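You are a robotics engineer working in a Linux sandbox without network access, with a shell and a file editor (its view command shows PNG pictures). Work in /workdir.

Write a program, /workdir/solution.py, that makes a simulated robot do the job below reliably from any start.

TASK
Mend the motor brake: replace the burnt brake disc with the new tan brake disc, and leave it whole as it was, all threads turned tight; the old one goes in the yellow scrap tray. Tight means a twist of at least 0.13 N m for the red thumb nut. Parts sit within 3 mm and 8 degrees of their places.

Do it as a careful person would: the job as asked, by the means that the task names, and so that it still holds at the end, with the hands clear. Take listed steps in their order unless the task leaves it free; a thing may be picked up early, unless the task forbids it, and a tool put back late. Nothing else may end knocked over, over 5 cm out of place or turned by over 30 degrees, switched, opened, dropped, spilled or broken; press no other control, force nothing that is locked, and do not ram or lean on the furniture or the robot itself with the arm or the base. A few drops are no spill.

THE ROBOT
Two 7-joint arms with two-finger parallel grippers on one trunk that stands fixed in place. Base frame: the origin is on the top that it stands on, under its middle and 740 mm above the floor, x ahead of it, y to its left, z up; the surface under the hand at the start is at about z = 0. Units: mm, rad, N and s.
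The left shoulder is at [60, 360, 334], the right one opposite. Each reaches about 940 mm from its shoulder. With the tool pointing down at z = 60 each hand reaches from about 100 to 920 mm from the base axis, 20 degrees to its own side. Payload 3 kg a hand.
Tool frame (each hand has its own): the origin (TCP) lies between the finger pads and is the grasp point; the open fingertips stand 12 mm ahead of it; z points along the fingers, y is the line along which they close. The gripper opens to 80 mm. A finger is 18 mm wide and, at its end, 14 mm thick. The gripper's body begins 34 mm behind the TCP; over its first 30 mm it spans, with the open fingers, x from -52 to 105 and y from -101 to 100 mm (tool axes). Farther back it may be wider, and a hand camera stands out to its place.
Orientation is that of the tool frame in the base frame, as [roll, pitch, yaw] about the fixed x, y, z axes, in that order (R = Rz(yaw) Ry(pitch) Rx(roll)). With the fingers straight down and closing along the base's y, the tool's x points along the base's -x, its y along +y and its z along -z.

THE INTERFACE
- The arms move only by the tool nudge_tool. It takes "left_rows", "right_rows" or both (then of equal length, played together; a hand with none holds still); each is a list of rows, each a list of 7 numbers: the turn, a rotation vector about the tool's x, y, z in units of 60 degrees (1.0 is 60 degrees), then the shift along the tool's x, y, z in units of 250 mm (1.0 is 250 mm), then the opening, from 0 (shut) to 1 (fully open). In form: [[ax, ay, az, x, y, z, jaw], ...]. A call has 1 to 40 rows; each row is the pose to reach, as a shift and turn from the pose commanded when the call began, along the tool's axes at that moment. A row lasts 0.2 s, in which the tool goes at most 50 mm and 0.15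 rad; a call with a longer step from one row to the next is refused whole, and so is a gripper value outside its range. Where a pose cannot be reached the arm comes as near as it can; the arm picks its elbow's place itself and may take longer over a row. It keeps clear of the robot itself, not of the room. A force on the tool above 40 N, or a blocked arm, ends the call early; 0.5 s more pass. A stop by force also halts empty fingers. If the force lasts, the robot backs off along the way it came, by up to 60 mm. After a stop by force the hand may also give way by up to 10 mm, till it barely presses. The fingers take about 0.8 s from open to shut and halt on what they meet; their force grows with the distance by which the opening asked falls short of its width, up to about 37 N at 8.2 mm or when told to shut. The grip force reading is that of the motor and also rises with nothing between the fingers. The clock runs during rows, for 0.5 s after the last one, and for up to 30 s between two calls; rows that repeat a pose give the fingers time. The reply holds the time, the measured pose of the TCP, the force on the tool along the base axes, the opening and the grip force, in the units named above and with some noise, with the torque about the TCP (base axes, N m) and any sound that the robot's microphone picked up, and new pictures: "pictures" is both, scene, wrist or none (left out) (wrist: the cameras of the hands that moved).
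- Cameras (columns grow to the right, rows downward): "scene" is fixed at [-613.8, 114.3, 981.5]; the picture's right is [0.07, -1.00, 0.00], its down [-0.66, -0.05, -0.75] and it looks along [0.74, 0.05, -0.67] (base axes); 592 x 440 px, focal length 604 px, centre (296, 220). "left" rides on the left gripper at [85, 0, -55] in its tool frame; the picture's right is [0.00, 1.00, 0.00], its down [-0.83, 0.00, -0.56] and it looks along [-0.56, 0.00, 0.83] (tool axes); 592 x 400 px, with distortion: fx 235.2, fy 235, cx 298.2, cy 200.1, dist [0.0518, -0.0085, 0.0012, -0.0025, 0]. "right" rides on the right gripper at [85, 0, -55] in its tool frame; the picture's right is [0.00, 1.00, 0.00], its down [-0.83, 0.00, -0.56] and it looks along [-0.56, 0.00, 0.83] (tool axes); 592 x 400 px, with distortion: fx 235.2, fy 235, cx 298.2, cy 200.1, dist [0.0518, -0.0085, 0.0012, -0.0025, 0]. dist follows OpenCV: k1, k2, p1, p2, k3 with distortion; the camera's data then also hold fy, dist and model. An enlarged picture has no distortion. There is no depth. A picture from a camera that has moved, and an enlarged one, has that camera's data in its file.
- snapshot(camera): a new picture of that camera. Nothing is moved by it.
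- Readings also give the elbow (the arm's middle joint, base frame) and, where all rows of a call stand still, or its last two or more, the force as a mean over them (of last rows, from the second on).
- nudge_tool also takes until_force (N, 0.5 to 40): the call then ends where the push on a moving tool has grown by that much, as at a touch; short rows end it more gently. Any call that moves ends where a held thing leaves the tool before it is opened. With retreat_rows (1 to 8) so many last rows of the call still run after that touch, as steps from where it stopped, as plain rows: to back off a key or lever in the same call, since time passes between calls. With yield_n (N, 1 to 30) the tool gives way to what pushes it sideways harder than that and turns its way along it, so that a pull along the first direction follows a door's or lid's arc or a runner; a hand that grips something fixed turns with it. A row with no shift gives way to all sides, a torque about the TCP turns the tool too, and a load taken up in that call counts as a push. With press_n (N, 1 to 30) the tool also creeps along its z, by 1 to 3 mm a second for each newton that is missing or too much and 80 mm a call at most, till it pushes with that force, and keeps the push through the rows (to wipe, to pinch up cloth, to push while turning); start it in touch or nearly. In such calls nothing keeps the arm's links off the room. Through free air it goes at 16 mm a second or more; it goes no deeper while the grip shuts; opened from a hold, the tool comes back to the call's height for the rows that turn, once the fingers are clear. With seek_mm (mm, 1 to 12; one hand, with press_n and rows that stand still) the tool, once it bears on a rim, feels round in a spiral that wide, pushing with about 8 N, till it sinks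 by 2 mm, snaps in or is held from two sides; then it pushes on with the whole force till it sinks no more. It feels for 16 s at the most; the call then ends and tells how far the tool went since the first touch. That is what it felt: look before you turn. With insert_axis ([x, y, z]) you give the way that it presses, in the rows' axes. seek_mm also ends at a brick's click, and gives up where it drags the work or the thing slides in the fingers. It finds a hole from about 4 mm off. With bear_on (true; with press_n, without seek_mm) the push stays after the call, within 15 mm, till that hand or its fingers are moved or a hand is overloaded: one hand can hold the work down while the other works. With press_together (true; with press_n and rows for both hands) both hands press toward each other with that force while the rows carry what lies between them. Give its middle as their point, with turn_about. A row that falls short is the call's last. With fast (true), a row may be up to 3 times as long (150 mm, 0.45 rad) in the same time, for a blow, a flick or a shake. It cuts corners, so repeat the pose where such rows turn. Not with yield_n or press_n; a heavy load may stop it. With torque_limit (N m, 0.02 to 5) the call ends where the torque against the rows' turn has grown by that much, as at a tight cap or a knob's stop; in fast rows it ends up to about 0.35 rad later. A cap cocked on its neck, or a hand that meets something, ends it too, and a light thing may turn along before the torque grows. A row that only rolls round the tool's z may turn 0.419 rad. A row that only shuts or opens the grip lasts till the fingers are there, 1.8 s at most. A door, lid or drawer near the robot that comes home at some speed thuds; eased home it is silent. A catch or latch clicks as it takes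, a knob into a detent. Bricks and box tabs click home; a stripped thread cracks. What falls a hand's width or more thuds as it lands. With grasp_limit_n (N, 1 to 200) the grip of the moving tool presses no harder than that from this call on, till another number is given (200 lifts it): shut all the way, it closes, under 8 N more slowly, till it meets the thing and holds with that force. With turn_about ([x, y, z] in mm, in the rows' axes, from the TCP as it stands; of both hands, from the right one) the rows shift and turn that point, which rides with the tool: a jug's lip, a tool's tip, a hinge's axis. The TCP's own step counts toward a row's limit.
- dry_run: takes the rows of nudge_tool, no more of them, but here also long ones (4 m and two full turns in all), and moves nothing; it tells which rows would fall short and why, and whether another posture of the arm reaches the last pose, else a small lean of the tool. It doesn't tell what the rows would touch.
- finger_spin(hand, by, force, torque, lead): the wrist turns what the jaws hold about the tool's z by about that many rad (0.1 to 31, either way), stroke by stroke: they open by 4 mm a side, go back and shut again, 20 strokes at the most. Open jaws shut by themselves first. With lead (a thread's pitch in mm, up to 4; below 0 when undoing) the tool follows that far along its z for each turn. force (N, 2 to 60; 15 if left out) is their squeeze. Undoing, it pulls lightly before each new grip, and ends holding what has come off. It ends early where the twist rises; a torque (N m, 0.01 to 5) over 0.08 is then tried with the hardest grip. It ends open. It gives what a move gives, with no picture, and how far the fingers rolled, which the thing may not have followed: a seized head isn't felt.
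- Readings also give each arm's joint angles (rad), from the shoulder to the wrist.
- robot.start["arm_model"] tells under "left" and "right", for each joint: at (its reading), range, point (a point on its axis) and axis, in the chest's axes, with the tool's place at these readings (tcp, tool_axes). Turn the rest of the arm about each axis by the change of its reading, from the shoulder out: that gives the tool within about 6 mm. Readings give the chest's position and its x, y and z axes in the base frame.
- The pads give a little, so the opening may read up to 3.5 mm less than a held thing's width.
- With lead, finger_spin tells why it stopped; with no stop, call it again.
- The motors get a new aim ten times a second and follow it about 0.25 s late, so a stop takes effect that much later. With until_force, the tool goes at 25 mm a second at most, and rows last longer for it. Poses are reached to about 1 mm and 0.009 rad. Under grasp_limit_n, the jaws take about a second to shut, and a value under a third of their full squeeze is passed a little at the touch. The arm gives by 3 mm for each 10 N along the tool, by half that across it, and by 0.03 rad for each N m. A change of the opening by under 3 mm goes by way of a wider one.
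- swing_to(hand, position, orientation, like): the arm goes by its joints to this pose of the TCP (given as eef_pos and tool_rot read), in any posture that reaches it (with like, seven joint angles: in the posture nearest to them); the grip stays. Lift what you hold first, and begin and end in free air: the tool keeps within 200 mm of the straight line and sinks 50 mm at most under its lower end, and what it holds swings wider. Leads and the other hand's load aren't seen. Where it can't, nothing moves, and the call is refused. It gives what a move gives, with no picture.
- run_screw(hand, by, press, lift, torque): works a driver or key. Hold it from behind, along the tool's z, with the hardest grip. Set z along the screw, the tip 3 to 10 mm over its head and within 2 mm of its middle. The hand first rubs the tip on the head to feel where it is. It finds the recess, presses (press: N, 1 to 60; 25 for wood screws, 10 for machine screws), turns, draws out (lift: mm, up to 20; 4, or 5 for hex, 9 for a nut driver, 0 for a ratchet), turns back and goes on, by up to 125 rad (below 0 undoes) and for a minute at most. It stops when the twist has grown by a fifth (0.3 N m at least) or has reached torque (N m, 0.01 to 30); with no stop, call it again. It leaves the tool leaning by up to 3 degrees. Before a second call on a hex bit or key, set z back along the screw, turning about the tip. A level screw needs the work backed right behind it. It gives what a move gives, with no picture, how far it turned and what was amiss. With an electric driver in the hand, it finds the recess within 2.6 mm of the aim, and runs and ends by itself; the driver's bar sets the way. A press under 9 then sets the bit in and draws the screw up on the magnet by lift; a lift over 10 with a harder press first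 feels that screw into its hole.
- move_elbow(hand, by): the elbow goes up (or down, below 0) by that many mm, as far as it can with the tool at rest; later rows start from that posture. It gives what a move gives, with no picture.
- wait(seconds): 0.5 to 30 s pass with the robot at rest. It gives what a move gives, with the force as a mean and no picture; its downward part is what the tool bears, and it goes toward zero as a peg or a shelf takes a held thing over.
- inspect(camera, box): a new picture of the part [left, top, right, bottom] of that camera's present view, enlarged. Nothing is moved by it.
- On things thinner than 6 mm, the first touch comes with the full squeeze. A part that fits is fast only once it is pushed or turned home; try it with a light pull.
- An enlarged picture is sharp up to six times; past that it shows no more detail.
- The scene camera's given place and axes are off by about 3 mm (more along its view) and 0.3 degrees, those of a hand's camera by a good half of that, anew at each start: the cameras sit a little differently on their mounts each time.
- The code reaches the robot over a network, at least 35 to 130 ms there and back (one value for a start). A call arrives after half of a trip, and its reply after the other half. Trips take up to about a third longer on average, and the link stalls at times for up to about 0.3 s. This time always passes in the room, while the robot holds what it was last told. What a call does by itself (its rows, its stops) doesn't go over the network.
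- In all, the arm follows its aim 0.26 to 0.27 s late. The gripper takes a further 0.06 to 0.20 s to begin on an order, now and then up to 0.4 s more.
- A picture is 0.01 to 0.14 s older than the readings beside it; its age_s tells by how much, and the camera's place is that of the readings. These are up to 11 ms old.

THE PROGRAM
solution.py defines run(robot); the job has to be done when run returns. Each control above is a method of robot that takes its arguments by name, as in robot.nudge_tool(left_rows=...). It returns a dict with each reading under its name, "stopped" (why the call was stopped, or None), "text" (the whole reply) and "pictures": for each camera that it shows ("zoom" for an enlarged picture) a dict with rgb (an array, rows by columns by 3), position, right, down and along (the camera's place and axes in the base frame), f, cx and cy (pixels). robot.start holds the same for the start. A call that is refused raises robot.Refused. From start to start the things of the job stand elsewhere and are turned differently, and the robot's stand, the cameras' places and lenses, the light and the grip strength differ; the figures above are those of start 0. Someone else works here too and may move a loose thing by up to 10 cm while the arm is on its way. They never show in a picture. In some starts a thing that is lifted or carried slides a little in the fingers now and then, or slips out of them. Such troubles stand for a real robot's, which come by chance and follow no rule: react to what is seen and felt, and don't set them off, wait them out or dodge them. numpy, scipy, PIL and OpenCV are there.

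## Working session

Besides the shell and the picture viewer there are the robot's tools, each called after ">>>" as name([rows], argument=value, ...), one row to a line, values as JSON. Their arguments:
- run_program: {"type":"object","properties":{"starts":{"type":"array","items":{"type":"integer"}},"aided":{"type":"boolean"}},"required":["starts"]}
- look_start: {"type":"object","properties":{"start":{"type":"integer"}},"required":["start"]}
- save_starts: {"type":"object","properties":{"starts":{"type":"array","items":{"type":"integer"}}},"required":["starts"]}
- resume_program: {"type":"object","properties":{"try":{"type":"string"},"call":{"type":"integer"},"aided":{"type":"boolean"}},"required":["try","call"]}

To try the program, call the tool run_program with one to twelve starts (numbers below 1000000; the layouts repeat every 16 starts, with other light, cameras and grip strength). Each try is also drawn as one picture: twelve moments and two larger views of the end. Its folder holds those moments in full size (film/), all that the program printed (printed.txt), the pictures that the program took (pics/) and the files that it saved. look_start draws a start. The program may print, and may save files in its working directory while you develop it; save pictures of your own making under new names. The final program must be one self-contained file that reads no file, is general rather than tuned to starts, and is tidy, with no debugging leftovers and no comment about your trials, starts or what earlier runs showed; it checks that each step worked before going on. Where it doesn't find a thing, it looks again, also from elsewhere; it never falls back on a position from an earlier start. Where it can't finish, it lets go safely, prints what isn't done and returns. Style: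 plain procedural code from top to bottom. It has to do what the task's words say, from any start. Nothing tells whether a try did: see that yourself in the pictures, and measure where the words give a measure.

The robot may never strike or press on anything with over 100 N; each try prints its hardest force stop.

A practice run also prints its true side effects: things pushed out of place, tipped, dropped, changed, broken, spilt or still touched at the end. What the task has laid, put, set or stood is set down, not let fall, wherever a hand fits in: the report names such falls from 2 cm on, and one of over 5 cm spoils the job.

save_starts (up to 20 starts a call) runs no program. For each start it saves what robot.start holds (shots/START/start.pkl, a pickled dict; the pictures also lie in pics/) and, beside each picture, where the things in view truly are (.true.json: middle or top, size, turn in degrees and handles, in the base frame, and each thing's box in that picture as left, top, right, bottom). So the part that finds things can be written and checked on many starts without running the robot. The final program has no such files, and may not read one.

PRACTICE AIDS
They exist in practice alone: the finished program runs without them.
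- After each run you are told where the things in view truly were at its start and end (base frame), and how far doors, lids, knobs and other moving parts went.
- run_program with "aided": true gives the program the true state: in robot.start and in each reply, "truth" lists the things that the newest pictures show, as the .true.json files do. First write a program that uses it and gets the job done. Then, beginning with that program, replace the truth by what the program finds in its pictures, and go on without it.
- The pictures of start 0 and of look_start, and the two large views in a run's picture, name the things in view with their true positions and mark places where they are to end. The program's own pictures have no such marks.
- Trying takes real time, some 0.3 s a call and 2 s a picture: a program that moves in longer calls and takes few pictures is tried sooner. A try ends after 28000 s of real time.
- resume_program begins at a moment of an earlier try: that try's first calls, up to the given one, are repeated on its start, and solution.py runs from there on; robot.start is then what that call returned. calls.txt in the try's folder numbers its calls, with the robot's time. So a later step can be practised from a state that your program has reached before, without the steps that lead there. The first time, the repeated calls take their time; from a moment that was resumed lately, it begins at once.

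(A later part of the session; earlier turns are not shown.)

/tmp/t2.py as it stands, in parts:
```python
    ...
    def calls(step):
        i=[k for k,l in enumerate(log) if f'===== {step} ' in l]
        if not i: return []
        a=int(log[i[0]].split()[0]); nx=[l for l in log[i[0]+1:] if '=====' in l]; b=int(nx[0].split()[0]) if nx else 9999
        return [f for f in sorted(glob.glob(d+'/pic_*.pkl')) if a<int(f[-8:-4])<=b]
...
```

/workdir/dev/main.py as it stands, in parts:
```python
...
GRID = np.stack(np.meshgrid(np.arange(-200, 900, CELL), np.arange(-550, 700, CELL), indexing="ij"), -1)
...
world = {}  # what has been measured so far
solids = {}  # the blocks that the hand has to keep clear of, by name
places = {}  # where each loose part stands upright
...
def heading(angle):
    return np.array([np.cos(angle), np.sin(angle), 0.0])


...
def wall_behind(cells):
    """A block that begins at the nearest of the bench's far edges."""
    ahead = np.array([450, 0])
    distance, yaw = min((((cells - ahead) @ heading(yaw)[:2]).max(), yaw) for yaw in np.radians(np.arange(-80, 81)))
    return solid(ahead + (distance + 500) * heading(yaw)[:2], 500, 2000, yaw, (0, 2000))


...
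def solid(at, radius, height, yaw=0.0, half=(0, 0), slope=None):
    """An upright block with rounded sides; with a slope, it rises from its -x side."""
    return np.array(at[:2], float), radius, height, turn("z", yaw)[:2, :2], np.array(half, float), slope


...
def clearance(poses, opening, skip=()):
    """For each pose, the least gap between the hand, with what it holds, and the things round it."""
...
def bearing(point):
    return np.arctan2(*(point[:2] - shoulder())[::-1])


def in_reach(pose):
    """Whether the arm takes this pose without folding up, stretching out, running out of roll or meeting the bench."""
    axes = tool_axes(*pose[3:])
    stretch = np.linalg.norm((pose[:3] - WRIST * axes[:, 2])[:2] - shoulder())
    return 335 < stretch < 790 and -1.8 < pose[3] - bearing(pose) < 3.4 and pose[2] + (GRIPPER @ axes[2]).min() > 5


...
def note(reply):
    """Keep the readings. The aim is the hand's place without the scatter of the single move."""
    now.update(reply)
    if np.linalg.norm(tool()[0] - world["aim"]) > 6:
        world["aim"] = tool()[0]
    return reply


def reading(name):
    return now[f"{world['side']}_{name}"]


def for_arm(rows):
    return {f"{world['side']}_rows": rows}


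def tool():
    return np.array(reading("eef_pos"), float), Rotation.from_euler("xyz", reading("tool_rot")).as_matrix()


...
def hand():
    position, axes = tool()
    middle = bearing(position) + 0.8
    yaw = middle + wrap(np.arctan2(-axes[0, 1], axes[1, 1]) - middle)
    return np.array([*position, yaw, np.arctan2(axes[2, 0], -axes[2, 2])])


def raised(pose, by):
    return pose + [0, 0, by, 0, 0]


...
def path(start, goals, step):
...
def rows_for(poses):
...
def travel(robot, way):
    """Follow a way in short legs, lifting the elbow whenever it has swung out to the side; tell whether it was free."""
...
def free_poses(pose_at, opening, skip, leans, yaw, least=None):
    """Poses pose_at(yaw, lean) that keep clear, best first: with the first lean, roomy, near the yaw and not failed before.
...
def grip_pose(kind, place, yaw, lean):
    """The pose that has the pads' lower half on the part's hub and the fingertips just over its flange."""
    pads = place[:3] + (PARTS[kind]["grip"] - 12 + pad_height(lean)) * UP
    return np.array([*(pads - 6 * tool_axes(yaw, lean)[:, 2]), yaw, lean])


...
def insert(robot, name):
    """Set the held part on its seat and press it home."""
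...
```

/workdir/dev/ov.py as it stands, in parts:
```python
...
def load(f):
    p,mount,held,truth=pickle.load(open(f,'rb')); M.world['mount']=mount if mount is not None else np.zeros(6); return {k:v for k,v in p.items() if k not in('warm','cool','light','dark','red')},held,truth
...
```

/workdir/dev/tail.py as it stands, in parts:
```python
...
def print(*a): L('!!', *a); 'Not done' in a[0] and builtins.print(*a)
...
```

>>> run_program(starts=[128,143,144,147,149,151,153,154,155,156,158,159], aided=false)

```text
start 128: the program ran to its end; ended at 1273 s after 659 calls; force stops 0; side effects: none; picture: runs/047_start128/film.png
truly, at the start (base frame, mm): tan brake disc middle [360.0, 115.0, 10.0], turned -164.0 degrees; brake cover middle [293.0, 187.0, 112.0], turned -135.0 degrees; brk scrap top [202.0, -4.0, 4.0], turned -135.0 degrees; leaflet middle [612.0, 23.0, 133.0], turned -130.0 degrees; wing nut middle [356.0, -16.0, 10.0], turned -147.0 degrees
truly, at the end (base frame, mm): tan brake disc middle [293.0, 188.0, 87.0], turned -135.0 degrees; brake cover middle [293.0, 187.0, 112.0], turned -135.0 degrees; burnt brake disc middle [202.0, 0.0, 14.0], turned -124.0 degrees; brk scrap top [202.0, -4.0, 4.0], turned -135.0 degrees; yellow scrap tray middle [202.0, -4.0, 15.0], turned -135.0 degrees; wing nut middle [356.0, -16.0, 10.0], turned -147.0 degrees; leaflet middle [612.0, 23.0, 133.0], turned -130.0 degrees
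take off nut 1: the nut 1 slipped out of the fingers

start 143: the program ran to its end; ended at 1223 s after 663 calls; force stops 0; side effects: none; picture: runs/047_start143/film.png
truly, at the start (base frame, mm): tan brake disc middle [167.0, 199.0, 10.0], turned -157.0 degrees; brake cover middle [223.0, 117.0, 112.0], turned -135.0 degrees; leaflet middle [621.0, 229.0, 133.0], turned -145.0 degrees
truly, at the end (base frame, mm): brake cover middle [223.0, 117.0, 112.0], turned -143.0 degrees; burnt brake disc middle [134.0, -74.0, 14.0], turned -90.0 degrees; wing nut middle [285.0, -87.0, 10.0], turned -147.0 degrees; yellow scrap tray middle [131.0, -74.0, 15.0], turned -135.0 degrees; leaflet middle [621.0, 229.0, 133.0], turned -145.0 degrees
refit the cover: the cover slipped out of the fingers

start 144: the program ran to its end; ended at 1170 s after 593 calls; force stops 0; side effects: none; picture: runs/047_start144/film.png
truly, at the start (base frame, mm): tan brake disc middle [360.0, 115.0, 10.0], turned -164.0 degrees; brake cover middle [293.0, 187.0, 112.0], turned -135.0 degrees; brk scrap top [202.0, -4.0, 4.0], turned -135.0 degrees; leaflet middle [612.0, 23.0, 133.0], turned -130.0 degrees; wing nut middle [356.0, -16.0, 10.0], turned -147.0 degrees
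truly, at the end (base frame, mm): tan brake disc middle [294.0, 187.0, 87.0], turned -135.0 degrees; brake cover middle [293.0, 187.0, 112.0], turned -135.0 degrees; burnt brake disc middle [199.0, -4.0, 14.0], turned -124.0 degrees; brk scrap top [202.0, -4.0, 4.0], turned -135.0 degrees; yellow scrap tray middle [202.0, -4.0, 15.0], turned -135.0 degrees; wing nut middle [356.0, -16.0, 10.0], turned -147.0 degrees; leaflet middle [612.0, 23.0, 133.0], turned -130.0 degrees

start 147: the program ran to its end; ended at 1324 s after 731 calls; force stops 1, the hardest at 40 N; side effects: none; picture: runs/047_start147/film.png
truly, at the start (base frame, mm): tan brake disc middle [167.0, 204.0, 10.0], turned 75.0 degrees; brake cover middle [223.0, 117.0, 112.0], turned -135.0 degrees; brk scrap top [131.0, -74.0, 4.0], turned -135.0 degrees; leaflet middle [523.0, 116.0, 133.0], turned -139.0 degrees
truly, at the end (base frame, mm): brake cover middle [223.0, 117.0, 112.0], turned -135.0 degrees; burnt brake disc middle [129.0, -70.0, 14.0], turned -89.0 degrees; brk scrap top [131.0, -74.0, 4.0], turned -135.0 degrees; yellow scrap tray middle [131.0, -74.0, 15.0], turned -135.0 degrees; wing nut middle [285.0, -87.0, 10.0], turned -147.0 degrees; leaflet middle [523.0, 116.0, 133.0], turned -139.0 degrees
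refit nut 3: the hand met something on its way

start 149: the program ran to its end; ended at 1212 s after 608 calls; force stops 1, the hardest at 40 N; side effects: none; picture: runs/047_start149/film.png
truly, at the start (base frame, mm): tan brake disc middle [341.0, -14.0, 10.0], turned 106.0 degrees; brake cover middle [225.0, 90.0, 112.0], turned -90.0 degrees; brk scrap top [120.0, -109.0, 4.0], turned 92.0 degrees; leaflet middle [516.0, 367.0, 133.0], turned -78.0 degrees
truly, at the end (base frame, mm): brake cover middle [225.0, 90.0, 112.0], turned -90.0 degrees; burnt brake disc middle [121.0, -111.0, 14.0], turned -57.0 degrees; brk scrap top [120.0, -109.0, 4.0], turned 92.0 degrees; wing nut middle [413.0, -10.0, 10.0], turned -102.0 degrees; yellow scrap tray middle [120.0, -109.0, 15.0], turned 92.0 degrees; leaflet middle [516.0, 367.0, 133.0], turned -78.0 degrees

start 151: the program ran to its end; ended at 1094 s after 558 calls; force stops 0; side effects: none; picture: runs/047_start151/film.png
truly, at the start (base frame, mm): tan brake disc middle [112.0, 202.0, 10.0], turned -87.0 degrees; brake cover middle [293.0, 187.0, 112.0], turned -135.0 degrees; brk scrap top [202.0, -4.0, 4.0], turned -135.0 degrees; leaflet middle [724.0, 210.0, 133.0], turned -124.0 degrees; wing nut middle [356.0, -16.0, 10.0], turned -147.0 degrees
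truly, at the end (base frame, mm): brake cover middle [293.0, 187.0, 112.0], turned -135.0 degrees; burnt brake disc middle [205.0, -3.0, 14.0], turned -124.0 degrees; brk scrap top [202.0, -4.0, 4.0], turned -135.0 degrees; yellow scrap tray middle [202.0, -4.0, 15.0], turned -135.0 degrees; wing nut middle [356.0, -16.0, 10.0], turned -147.0 degrees

start 153: the program ran to its end; ended at 1220 s after 622 calls; force stops 0; side effects: none; picture: runs/047_start153/film.png
truly, at the start (base frame, mm): tan brake disc middle [363.0, 128.0, 10.0], turned -64.0 degrees; brake cover middle [223.0, 117.0, 112.0], turned -135.0 degrees; brk scrap top [131.0, -74.0, 4.0], turned -135.0 degrees; leaflet middle [581.0, -57.0, 133.0], turned -135.0 degrees; wing nut middle [285.0, -87.0, 10.0], turned -147.0 degrees
truly, at the end (base frame, mm): tan brake disc middle [222.0, 117.0, 87.0], turned -45.0 degrees; brake cover middle [223.0, 117.0, 112.0], turned -133.0 degrees; burnt brake disc middle [130.0, -73.0, 14.0], turned -89.0 degrees; brk scrap top [131.0, -74.0, 4.0], turned -135.0 degrees; yellow scrap tray middle [131.0, -74.0, 15.0], turned -135.0 degrees; wing nut middle [285.0, -87.0, 10.0], turned -147.0 degrees; leaflet middle [581.0, -57.0, 133.0], turned -135.0 degrees
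take off the code wheel: the wheel slipped out of the fingers
fit the new disc: the disc slipped out of the fingers
refit nut 3: the nut 3 slipped out of the fingers

start 154: the program ran to its end; ended at 728 s after 547 calls; force stops 0; side effects: none; picture: runs/047_start154/film.png
truly, at the start (base frame, mm): tan brake disc middle [74.0, 201.0, 10.0], turned 17.0 degrees; brake cover middle [223.0, 117.0, 112.0], turned -135.0 degrees; brk scrap top [131.0, -74.0, 4.0], turned -135.0 degrees; leaflet middle [560.0, -37.0, 133.0], turned -138.0 degrees; wing nut middle [285.0, -87.0, 10.0], turned -147.0 degrees
truly, at the end (base frame, mm): tan brake disc middle [76.0, 252.0, 10.0], turned 15.0 degrees; pressure plate middle [334.0, 277.0, 9.0], turned -88.0 degrees; red thumb nut middle [358.0, 151.0, 7.0], turned -50.0 degrees; red thumb nut middle [386.0, 17.0, 7.0], turned 5.0 degrees; code wheel middle [312.0, -10.0, 9.0], turned -82.0 degrees; brake cover middle [520.0, 195.0, 40.0], turned -136.0 degrees; burnt brake disc middle [133.0, -76.0, 14.0], turned -90.0 degrees; brk scrap top [131.0, -74.0, 4.0], turned -135.0 degrees; yellow scrap tray middle [131.0, -74.0, 15.0], turned -135.0 degrees
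fit the new disc: the fingers did not close on the disc
fit the new disc: there is no room to grip the disc
fit the new disc: there is no room to grip the disc
fit the new disc: there is no room to grip the disc
fit the new disc: there is no room to grip the disc
Not done: fit the new disc, refit the pressure plate, refit nut 1, refit nut 2, refit nut 3, tighten nut 1, tighten nut 2, tighten nut 3, refit the code wheel, refit the cover

start 155: the program ran to its end; ended at 1127 s after 579 calls; force stops 0; side effects: none; picture: runs/047_start155/film.png
truly, at the start (base frame, mm): tan brake disc middle [98.0, 140.0, 10.0], turned 27.0 degrees; brake cover middle [223.0, 117.0, 112.0], turned -135.0 degrees; brk scrap top [164.0, -28.0, 4.0], turned 140.0 degrees; leaflet middle [600.0, 63.0, 133.0], turned -142.0 degrees; wing nut middle [285.0, -87.0, 10.0], turned -147.0 degrees
truly, at the end (base frame, mm): brake cover middle [223.0, 117.0, 112.0], turned -135.0 degrees; burnt brake disc middle [166.0, -29.0, 14.0], turned -114.0 degrees; brk scrap top [164.0, -28.0, 4.0], turned 140.0 degrees; yellow scrap tray middle [164.0, -28.0, 15.0], turned 140.0 degrees; wing nut middle [285.0, -87.0, 10.0], turned -147.0 degrees; leaflet middle [600.0, 63.0, 133.0], turned -142.0 degrees
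refit nut 1: the nut 1 slipped out of the fingers

start 156: the program ran to its end; ended at 1184 s after 629 calls; force stops 0; side effects: none; picture: runs/047_start156/film.png
truly, at the start (base frame, mm): tan brake disc middle [4.0, 173.0, 10.0], turned 74.0 degrees; brake cover middle [223.0, 117.0, 112.0], turned -135.0 degrees; leaflet middle [524.0, 154.0, 133.0], turned -133.0 degrees
truly, at the end (base frame, mm): brake cover middle [223.0, 117.0, 112.0], turned -135.0 degrees; yellow scrap tray middle [131.0, -74.0, 15.0], turned -135.0 degrees; leaflet middle [524.0, 154.0, 133.0], turned -133.0 degrees

start 158: the program ran to its end; ended at 1358 s after 752 calls; force stops 0; side effects: none; picture: runs/047_start158/film.png
truly, at the start (base frame, mm): tan brake disc middle [19.0, 165.0, 10.0], turned 80.0 degrees; brake cover middle [223.0, 117.0, 112.0], turned -135.0 degrees; brk scrap top [131.0, -74.0, 4.0], turned -135.0 degrees; leaflet middle [526.0, 49.0, 133.0], turned -120.0 degrees; wing nut middle [285.0, -87.0, 10.0], turned -147.0 degrees
truly, at the end (base frame, mm): brake cover middle [223.0, 117.0, 112.0], turned -135.0 degrees; burnt brake disc middle [132.0, -73.0, 14.0], turned -89.0 degrees; brk scrap top [131.0, -74.0, 4.0], turned -135.0 degrees; wing nut middle [285.0, -87.0, 10.0], turned -147.0 degrees; yellow scrap tray middle [131.0, -74.0, 15.0], turned -135.0 degrees; leaflet middle [526.0, 49.0, 133.0], turned -120.0 degrees

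start 159: the program ran to its end; ended at 1462 s after 996 calls; force stops 0; side effects: none; picture: runs/047_start159/film.png
truly, at the start (base frame, mm): tan brake disc middle [167.0, 199.0, 10.0], turned -157.0 degrees; brake cover middle [223.0, 117.0, 112.0], turned -135.0 degrees; leaflet middle [621.0, 229.0, 133.0], turned -145.0 degrees
truly, at the end (base frame, mm): brake cover middle [223.0, 117.0, 112.0], turned -135.0 degrees; burnt brake disc middle [132.0, -76.0, 14.0], turned -54.0 degrees; yellow scrap tray middle [131.0, -74.0, 15.0], turned -135.0 degrees; leaflet middle [621.0, 229.0, 133.0], turned -145.0 degrees
take off nut 2: the nut 2 slipped out of the fingers
put the burnt disc in the tray: the burnt disc slipped out of the fingers
fit the new disc: the disc slipped out of the fingers
fit the new disc: the disc slipped out of the fingers
```

View /workdir/runs/047_start154/film.png

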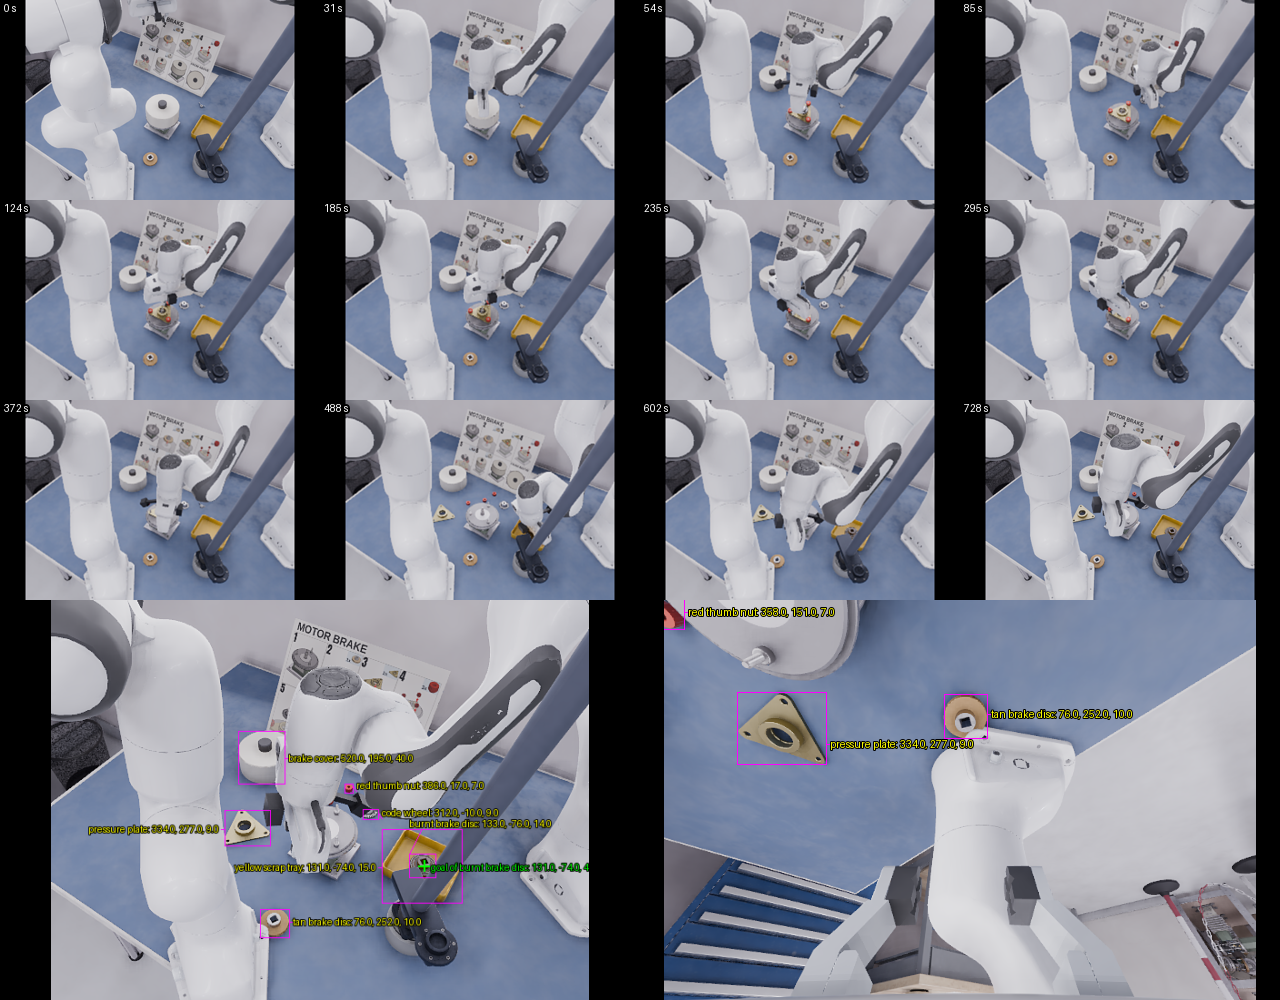

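```bash
cd /workdir; cp solution.py dev/clean_v8.py; cat > dev/calls.py <<'EOF'
import itertools,json,glob,sys,numpy as np
d,a,b=sys.argv[1],int(sys.argv[2]),int(sys.argv[3])
rows=[l.split() for l in open(f'/workdir/runs/{d}/calls.txt')]
out=[]
for k,g in itertools.groupby(rows,key=lambda r:r[3]):
    g=list(g)
    if a<int(g[0][0])<b: out.append(f"{g[0][0]}@{float(g[0][1]):.0f}:{k[:4]}x{len(g)}")
print(' '.join(out))
fs=sorted(glob.glob(f'/workdir/runs/{d}/pics/*.json'),key=lambda f:int(f.split('/')[-1].split('_')[0]))
for f in fs:
    if a<int(f.split('/')[-1].split('_')[0])<b+80:
        j=json.load(open(f)); print(f.split('/')[-1], np.round(j['position']), np.round(j['along'],2), round(j['f']))
EOF
python3 dev/calls.py 047_start154 235 600
```

```text
236@462:nudgx2 238@463:inspx1 239@465:nudgx1 240@466:dry_x1 241@468:nudgx3 244@473:dry_x1 245@475:nudgx3 248@478:snapx1 249@479:dry_x1 250@480:nudgx1 251@480:snapx1 252@482:dry_x1 253@483:nudgx1 254@483:snapx1 255@486:nudgx6 261@493:inspx1 262@494:nudgx1 263@496:dry_x3 266@499:nudgx3 269@503:inspx1 270@507:nudgx4 274@512:snapx1 275@514:nudgx1 276@514:dry_x30 306@527:nudgx8 314@539:inspx1 315@542:nudgx1 316@546:swinx1 317@546:dry_x1 318@547:nudgx5 323@554:inspx1 324@554:dry_x1 325@556:nudgx1 326@556:inspx1 327@561:nudgx1 328@563:dry_x10 338@568:nudgx1 339@568:dry_x22 361@576:nudgx6 367@584:inspx1 368@584:dry_x2 370@586:nudgx6 376@594:inspx1 377@595:dry_x1 378@596:nudgx1 379@596:inspx1 380@602:nudgx3 383@605:dry_x10 393@610:nudgx1 394@610:dry_x22 416@618:nudgx6 422@626:inspx1 423@626:dry_x2 425@628:nudgx6 431@636:inspx1 432@636:dry_x1 433@638:nudgx1 434@638:inspx1 435@643:nudgx3 438@646:dry_x10 448@651:nudgx1 449@651:dry_x22 471@659:nudgx6 477@667:inspx1 478@667:dry_x2 480@669:nudgx7 487@678:inspx1 488@678:dry_x1 489@680:nudgx1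 490@680:inspx1 491@685:nudgx3 494@689:dry_x10 504@693:nudgx1 505@694:dry_x22 527@701:nudgx6 533@709:inspx1 534@710:dry_x2 536@711:nudgx6 542@720:inspx1 543@720:dry_x1 544@722:nudgx1 545@722:inspx1 546@727:nudgx2
266_zoom.json [242. 107. 233.] [-0.49  0.27 -0.83] 1252
270_zoom.json [231.  98. 233.] [-0.15  0.54 -0.83] 1240
275_zoom.json [213.  99. 233.] [ 0.29  0.48 -0.83] 1251
285_right.json [ 151. -138.  226.] [-0.1   0.33 -0.94] 235
288_right.json [ 143. -138.  225.] [-0.11  0.33 -0.94] 235
291_right.json [ 153. -141.  226.] [-0.1   0.33 -0.94] 235
299_zoom.json [ 151. -141.  161.] [-0.09  0.33 -0.94] 736
307_zoom.json [ 92. 119. 136.] [-0.13  0.55 -0.83] 687
312_right.json [ 96. 118. 315.] [-0.13  0.55 -0.83] 235
353_zoom.json [ 60. 205. 260.] [ 0.    0.01 -1.  ] 952
363_zoom.json [127. 117. 222.] [-0.24  0.68 -0.7 ] 952
366_zoom.json [ 76. 107. 221.] [ 0.01  0.72 -0.7 ] 952
408_zoom.json [127. 246. 260.] [ 0.  0. -1.] 946
417_zoom.json [126. 116. 221.] [-0.24  0.68 -0.7 ] 944
420_zoom.json [ 77. 108. 220.] [ 0.01  0.72 -0.7 ] 952
464_zoom.json [128. 246. 261.] [-0.    0.01 -1.  ] 944
474_zoom.json [126. 115. 220.] [-0.24  0.67 -0.7 ] 952
477_zoom.json [ 77. 107. 221.] [ 0.    0.72 -0.69] 944
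520_zoom.json [128. 246. 261.] [-0.01  0.01 -1.  ] 944
531_zoom.json [138. 120. 221.] [-0.3   0.65 -0.69] 952
534_zoom.json [ 76. 107. 220.] [ 0.01  0.71 -0.7 ] 944
578_zoom.json [128. 247. 261.] [-0.  0. -1.] 952
587_zoom.json [126. 115. 219.] [-0.24  0.68 -0.7 ] 944
590_zoom.json [ 77. 108. 221.] [ 0.    0.72 -0.7 ] 952
```

```bash
cd /workdir; for d in runs/*; do s=${d##*start}; if [ -f $d/state_11.pkl ]; then echo -n "$(basename $d):$((s%16)) "; fi; done; echo; cat > dev/reach154.py <<'EOF'
import sys,pickle,numpy as np
sys.path.insert(0,'/workdir/dev'); import main as M
np.set_printoptions(precision=2,suppress=True,linewidth=200)
n,st=pickle.load(open(sys.argv[1],'rb'))
for d,v in zip((M.world,M.solids,M.places,M.seats,M.held),st): d.update(v)
print(M.world['shoulders'], {k:v for k,v in M.places.items()})
at=np.array([76,252,0,0.]); M.places['disc']=at
for lean in np.arange(-0.9,1.4,0.1):
    poses=np.array([M.grip_pose('disc',at,yaw,lean) for yaw in M.bearing(at)+np.arange(-1.75,3.4,np.pi/36)])
    ok=np.array([M.in_reach(p) for p in poses])
    if ok.any():
        r=M.clearance(poses[ok],38,['disc']); k=np.argsort(-r)[:4]; print(round(lean,1), ok.sum(), r[k].round(), poses[ok][k,3].round(2), (r>0).sum())
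EOF
f=$(for d in runs/*; do s=${d##*start}; if [ -f $d/state_11.pkl ] && [ $((s%16)) = 10 ]; then echo $d; fi; done | tail -1); echo $f; python3 dev/reach154.py $f/state_11.pkl
```

```text
023_start0:0 023_start8:8 025_start8:8 025_start9:9 026_start0:0 026_start1:1 026_start12:12 026_start13:13 026_start4:4 026_start5:5 026_start6:6 026_start7:7 027_start10:10 027_start11:11 027_start12:12 027_start14:14 027_start15:15 027_start2:2 027_start8:8 029_start15:15 029_start16:0 029_start21:5 029_start23:7 029_start27:11 029_start29:13 029_start3:3 029_start30:14 029_start4:4 029_start9:9 032_start0:0 032_start13:13 032_start6:6 033_start32:0 033_start33:1 033_start34:2 033_start35:3 033_start36:4 033_start37:5 033_start38:6 033_start39:7 033_start41:9 033_start42:10 033_start43:11 033_start47:15 034_start40:8 034_start45:13 034_start46:14 034_start49:1 034_start51:3 034_start53:5 034_start63:15 038_start65:1 038_start66:2 038_start67:3 038_start69:5 038_start76:12 038_start78:14 038_start79:15 038_start81:1 038_start83:3 038_start92:12 038_start94:14 038_start99:3 042_start100:4 042_start101:5 042_start102:6 042_start104:8 042_start105:9 042_start108:12 042_start109:13 042_start111:15 042_start115:3 042_start96:0 042_start98:2 
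runs/033_start42Traceback (most recent call last):
  File "/workdir/dev/reach154.py", line 6, in <module>
    print(M.world['shoulders'], {k:v for k,v in M.places.items()})
          ~~~~~~~^^^^^^^^^^^^^
KeyError: 'shoulders'
```

View /workdir/runs/047_start147/film.png

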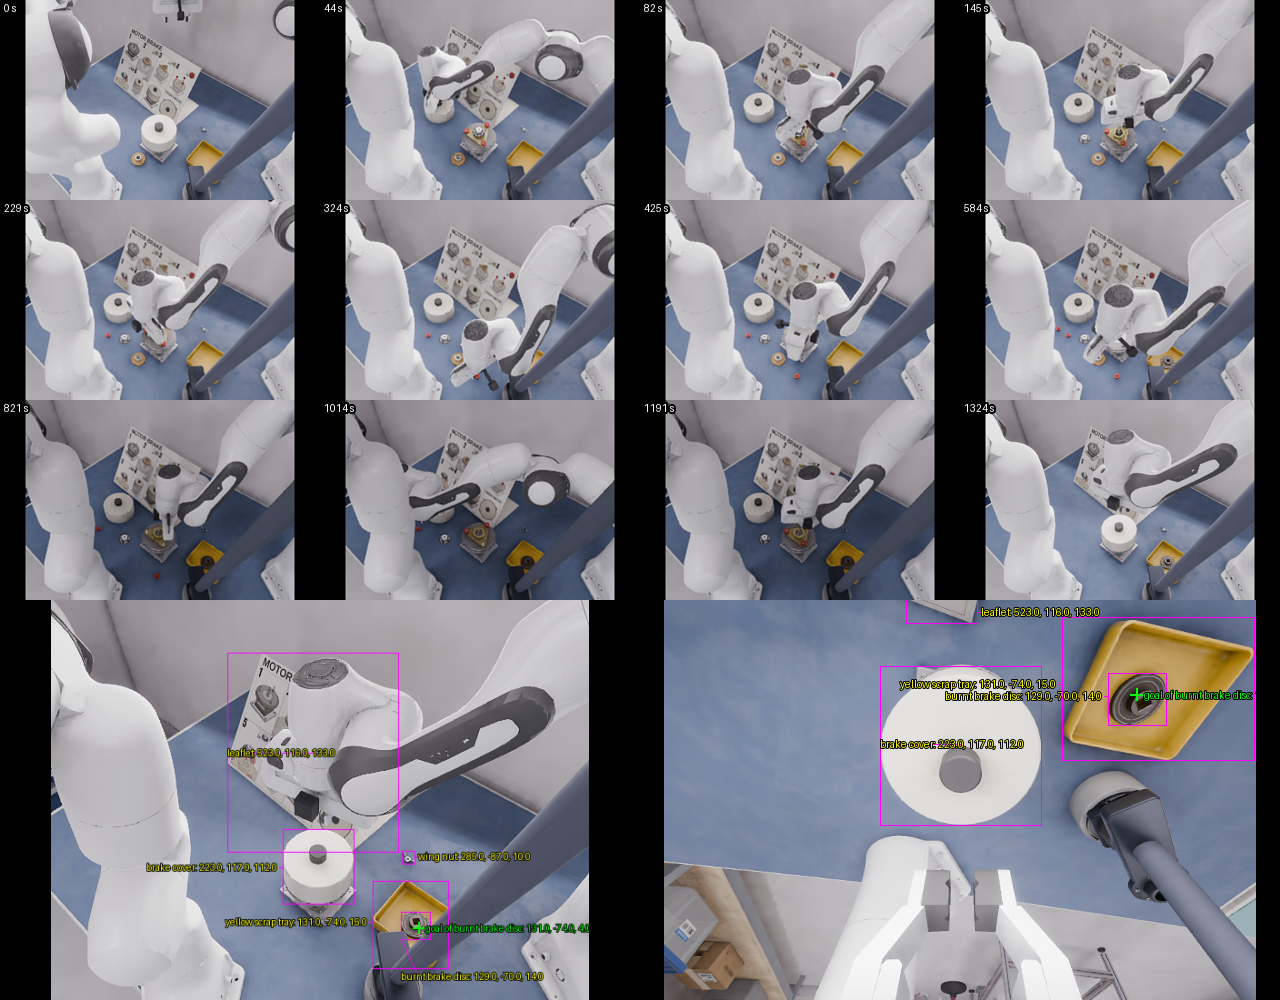

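```bash
cd /workdir; cat > dev/st.py <<'EOF'
import sys,pickle,numpy as np
sys.path.insert(0,'/workdir/dev'); import main as M
np.set_printoptions(precision=2,suppress=True,linewidth=200)
def load(f):
    n,st=pickle.load(open(f,'rb'))
    for d,v in zip((M.world,M.solids,M.places,M.seats,M.held),st): d.clear(); d.update(v)
    w=M.world
    if 'side' not in w:
        w.update(side='right', berth=14, shoulders=dict(left=w['left shoulder'], right=w['shoulder'])); w.setdefault('failed', []); w.setdefault('occupied', [])
        M.solids['robot'][2] = M.solid(w['left shoulder'], 85, 400)
    M.solids['wall'] = [M.wall_behind(M.GRID[w['edge'] > 0])]
EOF
cat > dev/reach154.py <<'EOF'
from st import *
load(sys.argv[1])
print(M.world['shoulders'], {k:v for k,v in M.places.items()})
at=np.array([76,252,0,0.]); M.places['disc']=at
for lean in np.arange(-0.9,1.4,0.1):
    poses=np.array([M.grip_pose('disc',at,yaw,lean) for yaw in M.bearing(at)+np.arange(-1.75,3.4,np.pi/36)])
    ok=np.array([M.in_reach(p) for p in poses])
    if ok.any():
        r=M.clearance(poses[ok],38,['disc']); k=np.argsort(-r)[:4]; print(round(lean,1), ok.sum(), r[k].round(), poses[ok][k,3].round(2), (r>0).sum())
print(len(M.free_poses(lambda *a: M.grip_pose('disc',at,*a),38,['disc'],M.LEANS,1.5)))
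EOF
python3 dev/reach154.py runs/033_start42/state_11.pkl; python3 dev/calls.py 047_start147 400 620 | cut -c1-1500
```

```text
{'left': array([ 60. , 359.9]), 'right': array([  60. , -360.1])} {'disc': array([ 73. , 201.5,   0. ,   0. ]), 'cover': array([510.72, 223.82,   0.  ,   0.04]), 'wheel': array([320.98, 233.21,   0.  ,   0.08]), 'nut 1': array([286.06,  -9.81,   0.  ,  -0.63]), 'nut 2': array([358.3 , 151.81,   0.  ,   0.64]), 'nut 3': array([330.13, -46.59,   0.  ,  -4.61]), 'plate': array([385.74,  45.34,   0.  ,   0.18]), 'burnt disc': array([130.79, -74.95,   4.  ,   0.  ])}
-0.6 60 [9. 9. 9. 8.] [1.71 1.8  1.63 1.89] 13
-0.5 60 [2. 2. 2. 0.] [1.71 1.8  1.63 1.89] 5
-0.4 60 [-5. -5. -5. -6.] [1.71 1.8  1.63 1.89] 0
-0.3 60 [-11. -12. -12. -13.] [1.71 1.8  1.63 1.89] 0
-0.2 60 [-18. -18. -18. -18.] [1.71 1.02 2.41 1.8 ] 0
-0.1 60 [-28. -28. -28. -28.] [1.98 1.54 1.89 1.45] 0
-0.0 60 [-43. -43. -43. -43.] [2.33 1.54 1.1  1.89] 0
0.1 60 [-31. -34. -35. -35.] [4.16 4.07 4.25 3.98] 0
0.2 60 [-20. -27. -28. -35.] [4.07 3.98 4.16 3.9 ] 0
0.3 60 [-21. -22. -28. -30.] [4.07 3.98 4.16 3.9 ] 0
0.4 60 [-18. -20. -25. -26.] [3.98 4.07 3.9  4.16] 0
0.5 60 [-13. -18. -21. -23.] [3.98 4.07 3.9  4.16] 0
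0.6 59 [-11. -14. -16. -17.] [3.98 4.07 3.9  4.16] 0
0.7 59 [ -8.  -9. -11. -12.] [3.98 4.07 4.16 3.9 ] 0
0.8 59 [-2. -7. -7. -9.] [4.86 4.68 4.77 3.9 ] 0
0.9 59 [ -4. -12. -13. -20.] [4.86 4.77 3.81 3.72] 0
5
402@668:dry_x1 403@670:nudgx1 404@670:inspx1 405@674:nudgx2 407@675:dry_x1 408@678:nudgx12 420@698:dry_x1 421@700:nudgx5 426@706:inspx1 427@710:nudgx2 429@712:dry_x1 430@715:nudgx13 443@737:dry_x1 444@740:nudgx2 446@741:inspx1 447@745:nudgx2 449@746:dry_x1 450@749:nudgx47 497@871:dry_x1 498@872:nudgx5 503@878:inspx1 504@882:nudgx2 506@884:dry_x1 507@886:nudgx47 554@1010:dry_x1 555@1012:nudgx2 557@1014:inspx1 558@1018:nudgx2 560@1020:dry_x1 561@1021:nudgx2 563@1026:dry_x1 564@1028:nudgx1 565@1030:movex1 566@1031:nudgx5 571@1038:dry_x1 572@1040:nudgx6 578@1048:inspx1 579@1052:nudgx2 581@1053:dry_x1 582@1056:nudgx1 583@1058:movex1 584@1060:nudgx42
408_zoom.json [164. 204. 266.] [ 0.19  0.06 -0.98] 952
416_zoom.json [311. 205. 221.] [-0.72 -0.   -0.7 ] 952
422_zoom.json [ 74.  92. 221.] [ 0.45  0.55 -0.7 ] 952
446_zoom.json [421. 208. 136.] [-0.56 -0.08 -0.82] 692
469_zoom.json [ 405. -287.  134.] [-0.19  0.53 -0.83] 391
490_zoom.json [330. 259. 129.] [-0.29  0.48 -0.83] 1280
550_zoom.json [ 11.  95. 129.] [ 0.51  0.25 -0.82] 1268
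607_zoom.json [238. 383. 130.] [ 0.56 -0.05 -0.83] 1268
628_zoom.json [365. 363. 130.] [-0.52 -0.2  -0.83] 1269
```

```bash
cd /workdir; cat dev/main.py > solution.py; cat > dev/t_col.py <<'EOF'

def run(robot):
    np.set_printoptions(precision=2, suppress=True, linewidth=200)
    world.update(side="right", aim=np.zeros(3), mount=np.zeros(6), opening=38, berth=14, occupied=[], failed=[])
    left, right = np.array([60., 360]), np.array([60., -360])
    world["shoulders"] = dict(left=left, right=right)
    solids["robot"] = [solid((0, 0), 45, 100), solid((0, 0), 70, 1), solid(left, 85, 400), solid(left, 100, 10), solid(right, 100, 10)]
    note(robot.start); world['aim'] = tool()[0]
    travel(robot, [np.array([220, 100, 330, 1.8, 0])])
    print(hand(), reading('joint angles'))
    for way_ in (-82, -110, -55, -25):
      for d in (109, 125, 140):
        at = np.array([*(left + d * heading(np.radians(way_))[:2]), 0, 0])
        for lean in (-0.62, -0.48, -0.3, 0.4, 0.7, 0.9):
            poses = np.array([grip_pose('disc', at, yaw, lean) for yaw in bearing(at) + np.arange(-1.75, 3.4, np.pi / 18)])
            poses = poses[[in_reach(p) for p in poses]]
            if not len(poses): continue
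            r = clearance(poses, 38)
            for k in np.argsort(-r)[:3]:
                if r[k] < -12: continue
                pose = poses[k]
                trial = path(hand(), [np.array([220, 100, 330, pose[3], 0]), np.array([*hand()[:2], 200, *pose[3:]]), raised(pose, 60), pose], 40)
                t = robot.dry_run(**for_arm(rows_for(trial[::-1 - len(trial) // 40][::-1])))['text']
                n = len(trial[::-1 - len(trial) // 40])
                print(way_, d, lean, round(pose[3], 2), 'room', round(r[k]), 'OK' if 'every row' in t else (n, t[28:]))
EOF
cat dev/t_col.py >> solution.py
```

```text
(no output)
```

>>> resume_program(try="047_start154", call=2)

```text
start 154: the program ran to its end; ended at 25 s after 184 calls; force stops 0; side effects: none; picture: runs/048_start154/film.png
truly, at the start (base frame, mm): tan brake disc middle [74.0, 201.0, 10.0], turned 17.0 degrees; brake cover middle [223.0, 117.0, 112.0], turned -135.0 degrees; brk scrap top [131.0, -74.0, 4.0], turned -135.0 degrees; leaflet middle [560.0, -37.0, 133.0], turned -138.0 degrees; wing nut middle [285.0, -87.0, 10.0], turned -147.0 degrees
truly, at the end (base frame, mm): tan brake disc middle [74.0, 201.0, 10.0], turned 17.0 degrees; brake cover middle [223.0, 117.0, 112.0], turned -135.0 degrees; brk scrap top [131.0, -74.0, 4.0], turned -135.0 degrees; yellow scrap tray middle [131.0, -74.0, 15.0], turned -135.0 degrees; wing nut middle [285.0, -87.0, 10.0], turned -147.0 degrees; leaflet middle [560.0, -37.0, 133.0], turned -138.0 degrees
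w 31: the arm would meet the robot's body; short by 30.0 mm and 0.0 rad; no clear posture reaches the last pose from here; it does with the tool turned by [-0.07, 0.227, 0.122] rad about the base axes)")
-25 125 0.9 -0.35 room 14 OK
-25 125 0.9 -0.17 room 13 OK
-25 125 0.9 0.0 room 13 OK
-25 140 -0.62 2.77 room 29 OK
-25 140 -0.62 2.6 room 28 OK
-25 140 -0.62 2.95 room 25 OK
-25 140 -0.48 2.77 room 29 OK
-25 140 -0.48 2.6 room 29 OK
-25 140 -0.48 2.95 room 25 OK
-25 140 -0.3 2.77 room 19 OK
-25 140 -0.3 2.6 room 19 (19, " row 18, 19 (row 18: the arm would meet the robot's body; short by 24.0 mm and 0.0 rad; another posture of the arm reaches the last pose)")
-25 140 -0.3 2.95 room 17 (21, ' row 19, 20, 21 (row 19: the arm would meet the other arm; short by 5.0 mm and 0.0 rad; no clear posture reaches the last pose from here; it does with the tool turned by [0.244, -0.052, -0.07] rad about the base axes)')
-25 140 0.4 0.33 room 4 (24, " row 23, 24 (row 23: the arm would meet the robot's body; short by 16.0 mm and 0.0 rad; no clear posture reaches the last pose from here; it does with the tool turned by [0.105, 0.227, -0.07] rad about the base axes)")
-25 140 0.4 0.5 room -4 (22, " row 19, 20, 21, 22 (row 19: the arm would meet the robot's body; short by 25.0 mm and 0.0 rad; no clear posture reaches the last pose from here; it does with the tool turned by [0.052, 0.244, -0.07] rad about the base axes)")
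-25 140 0.4 0.15 room -6 (25, " row 24, 25 (row 24: the arm would meet the robot's body; short by 16.0 mm and 0.0 rad; no clear posture reaches the last pose from here; it does with the tool turned by [0.279, 0.419, -0.14] rad about the base axes)")
-25 140 0.7 -0.37 room 18 (31, " row 31 (row 31: the arm would meet the robot's body; short by 28.0 mm and 0.0 rad; no clear posture reaches the last pose from here; it does with the tool turned by [-0.07, 0.227, 0.122] rad about the base axes)")
-25 140 0.7 -0.19 room 16 (30, " row 30 (row 30: the arm would meet the robot's body; short by 28.0 mm and 0.0 rad; no clear posture reaches the last pose from here; it does with the tool turned by [-0.105, 0.209, 0.122] rad about the base axes)")
-25 140 0.7 -0.02 room 16 (28, " row 28 (row 28: the arm would meet the robot's body; short by 29.0 mm and 0.0 rad; no clear posture reaches the last pose from here; it does with the tool turned by [0.0, 0.262, 0.0] rad about the base axes)")
-25 140 0.9 -0.37 room 30 OK
-25 140 0.9 -0.19 room 26 OK
-25 140 0.9 -0.02 room 20 OK
```

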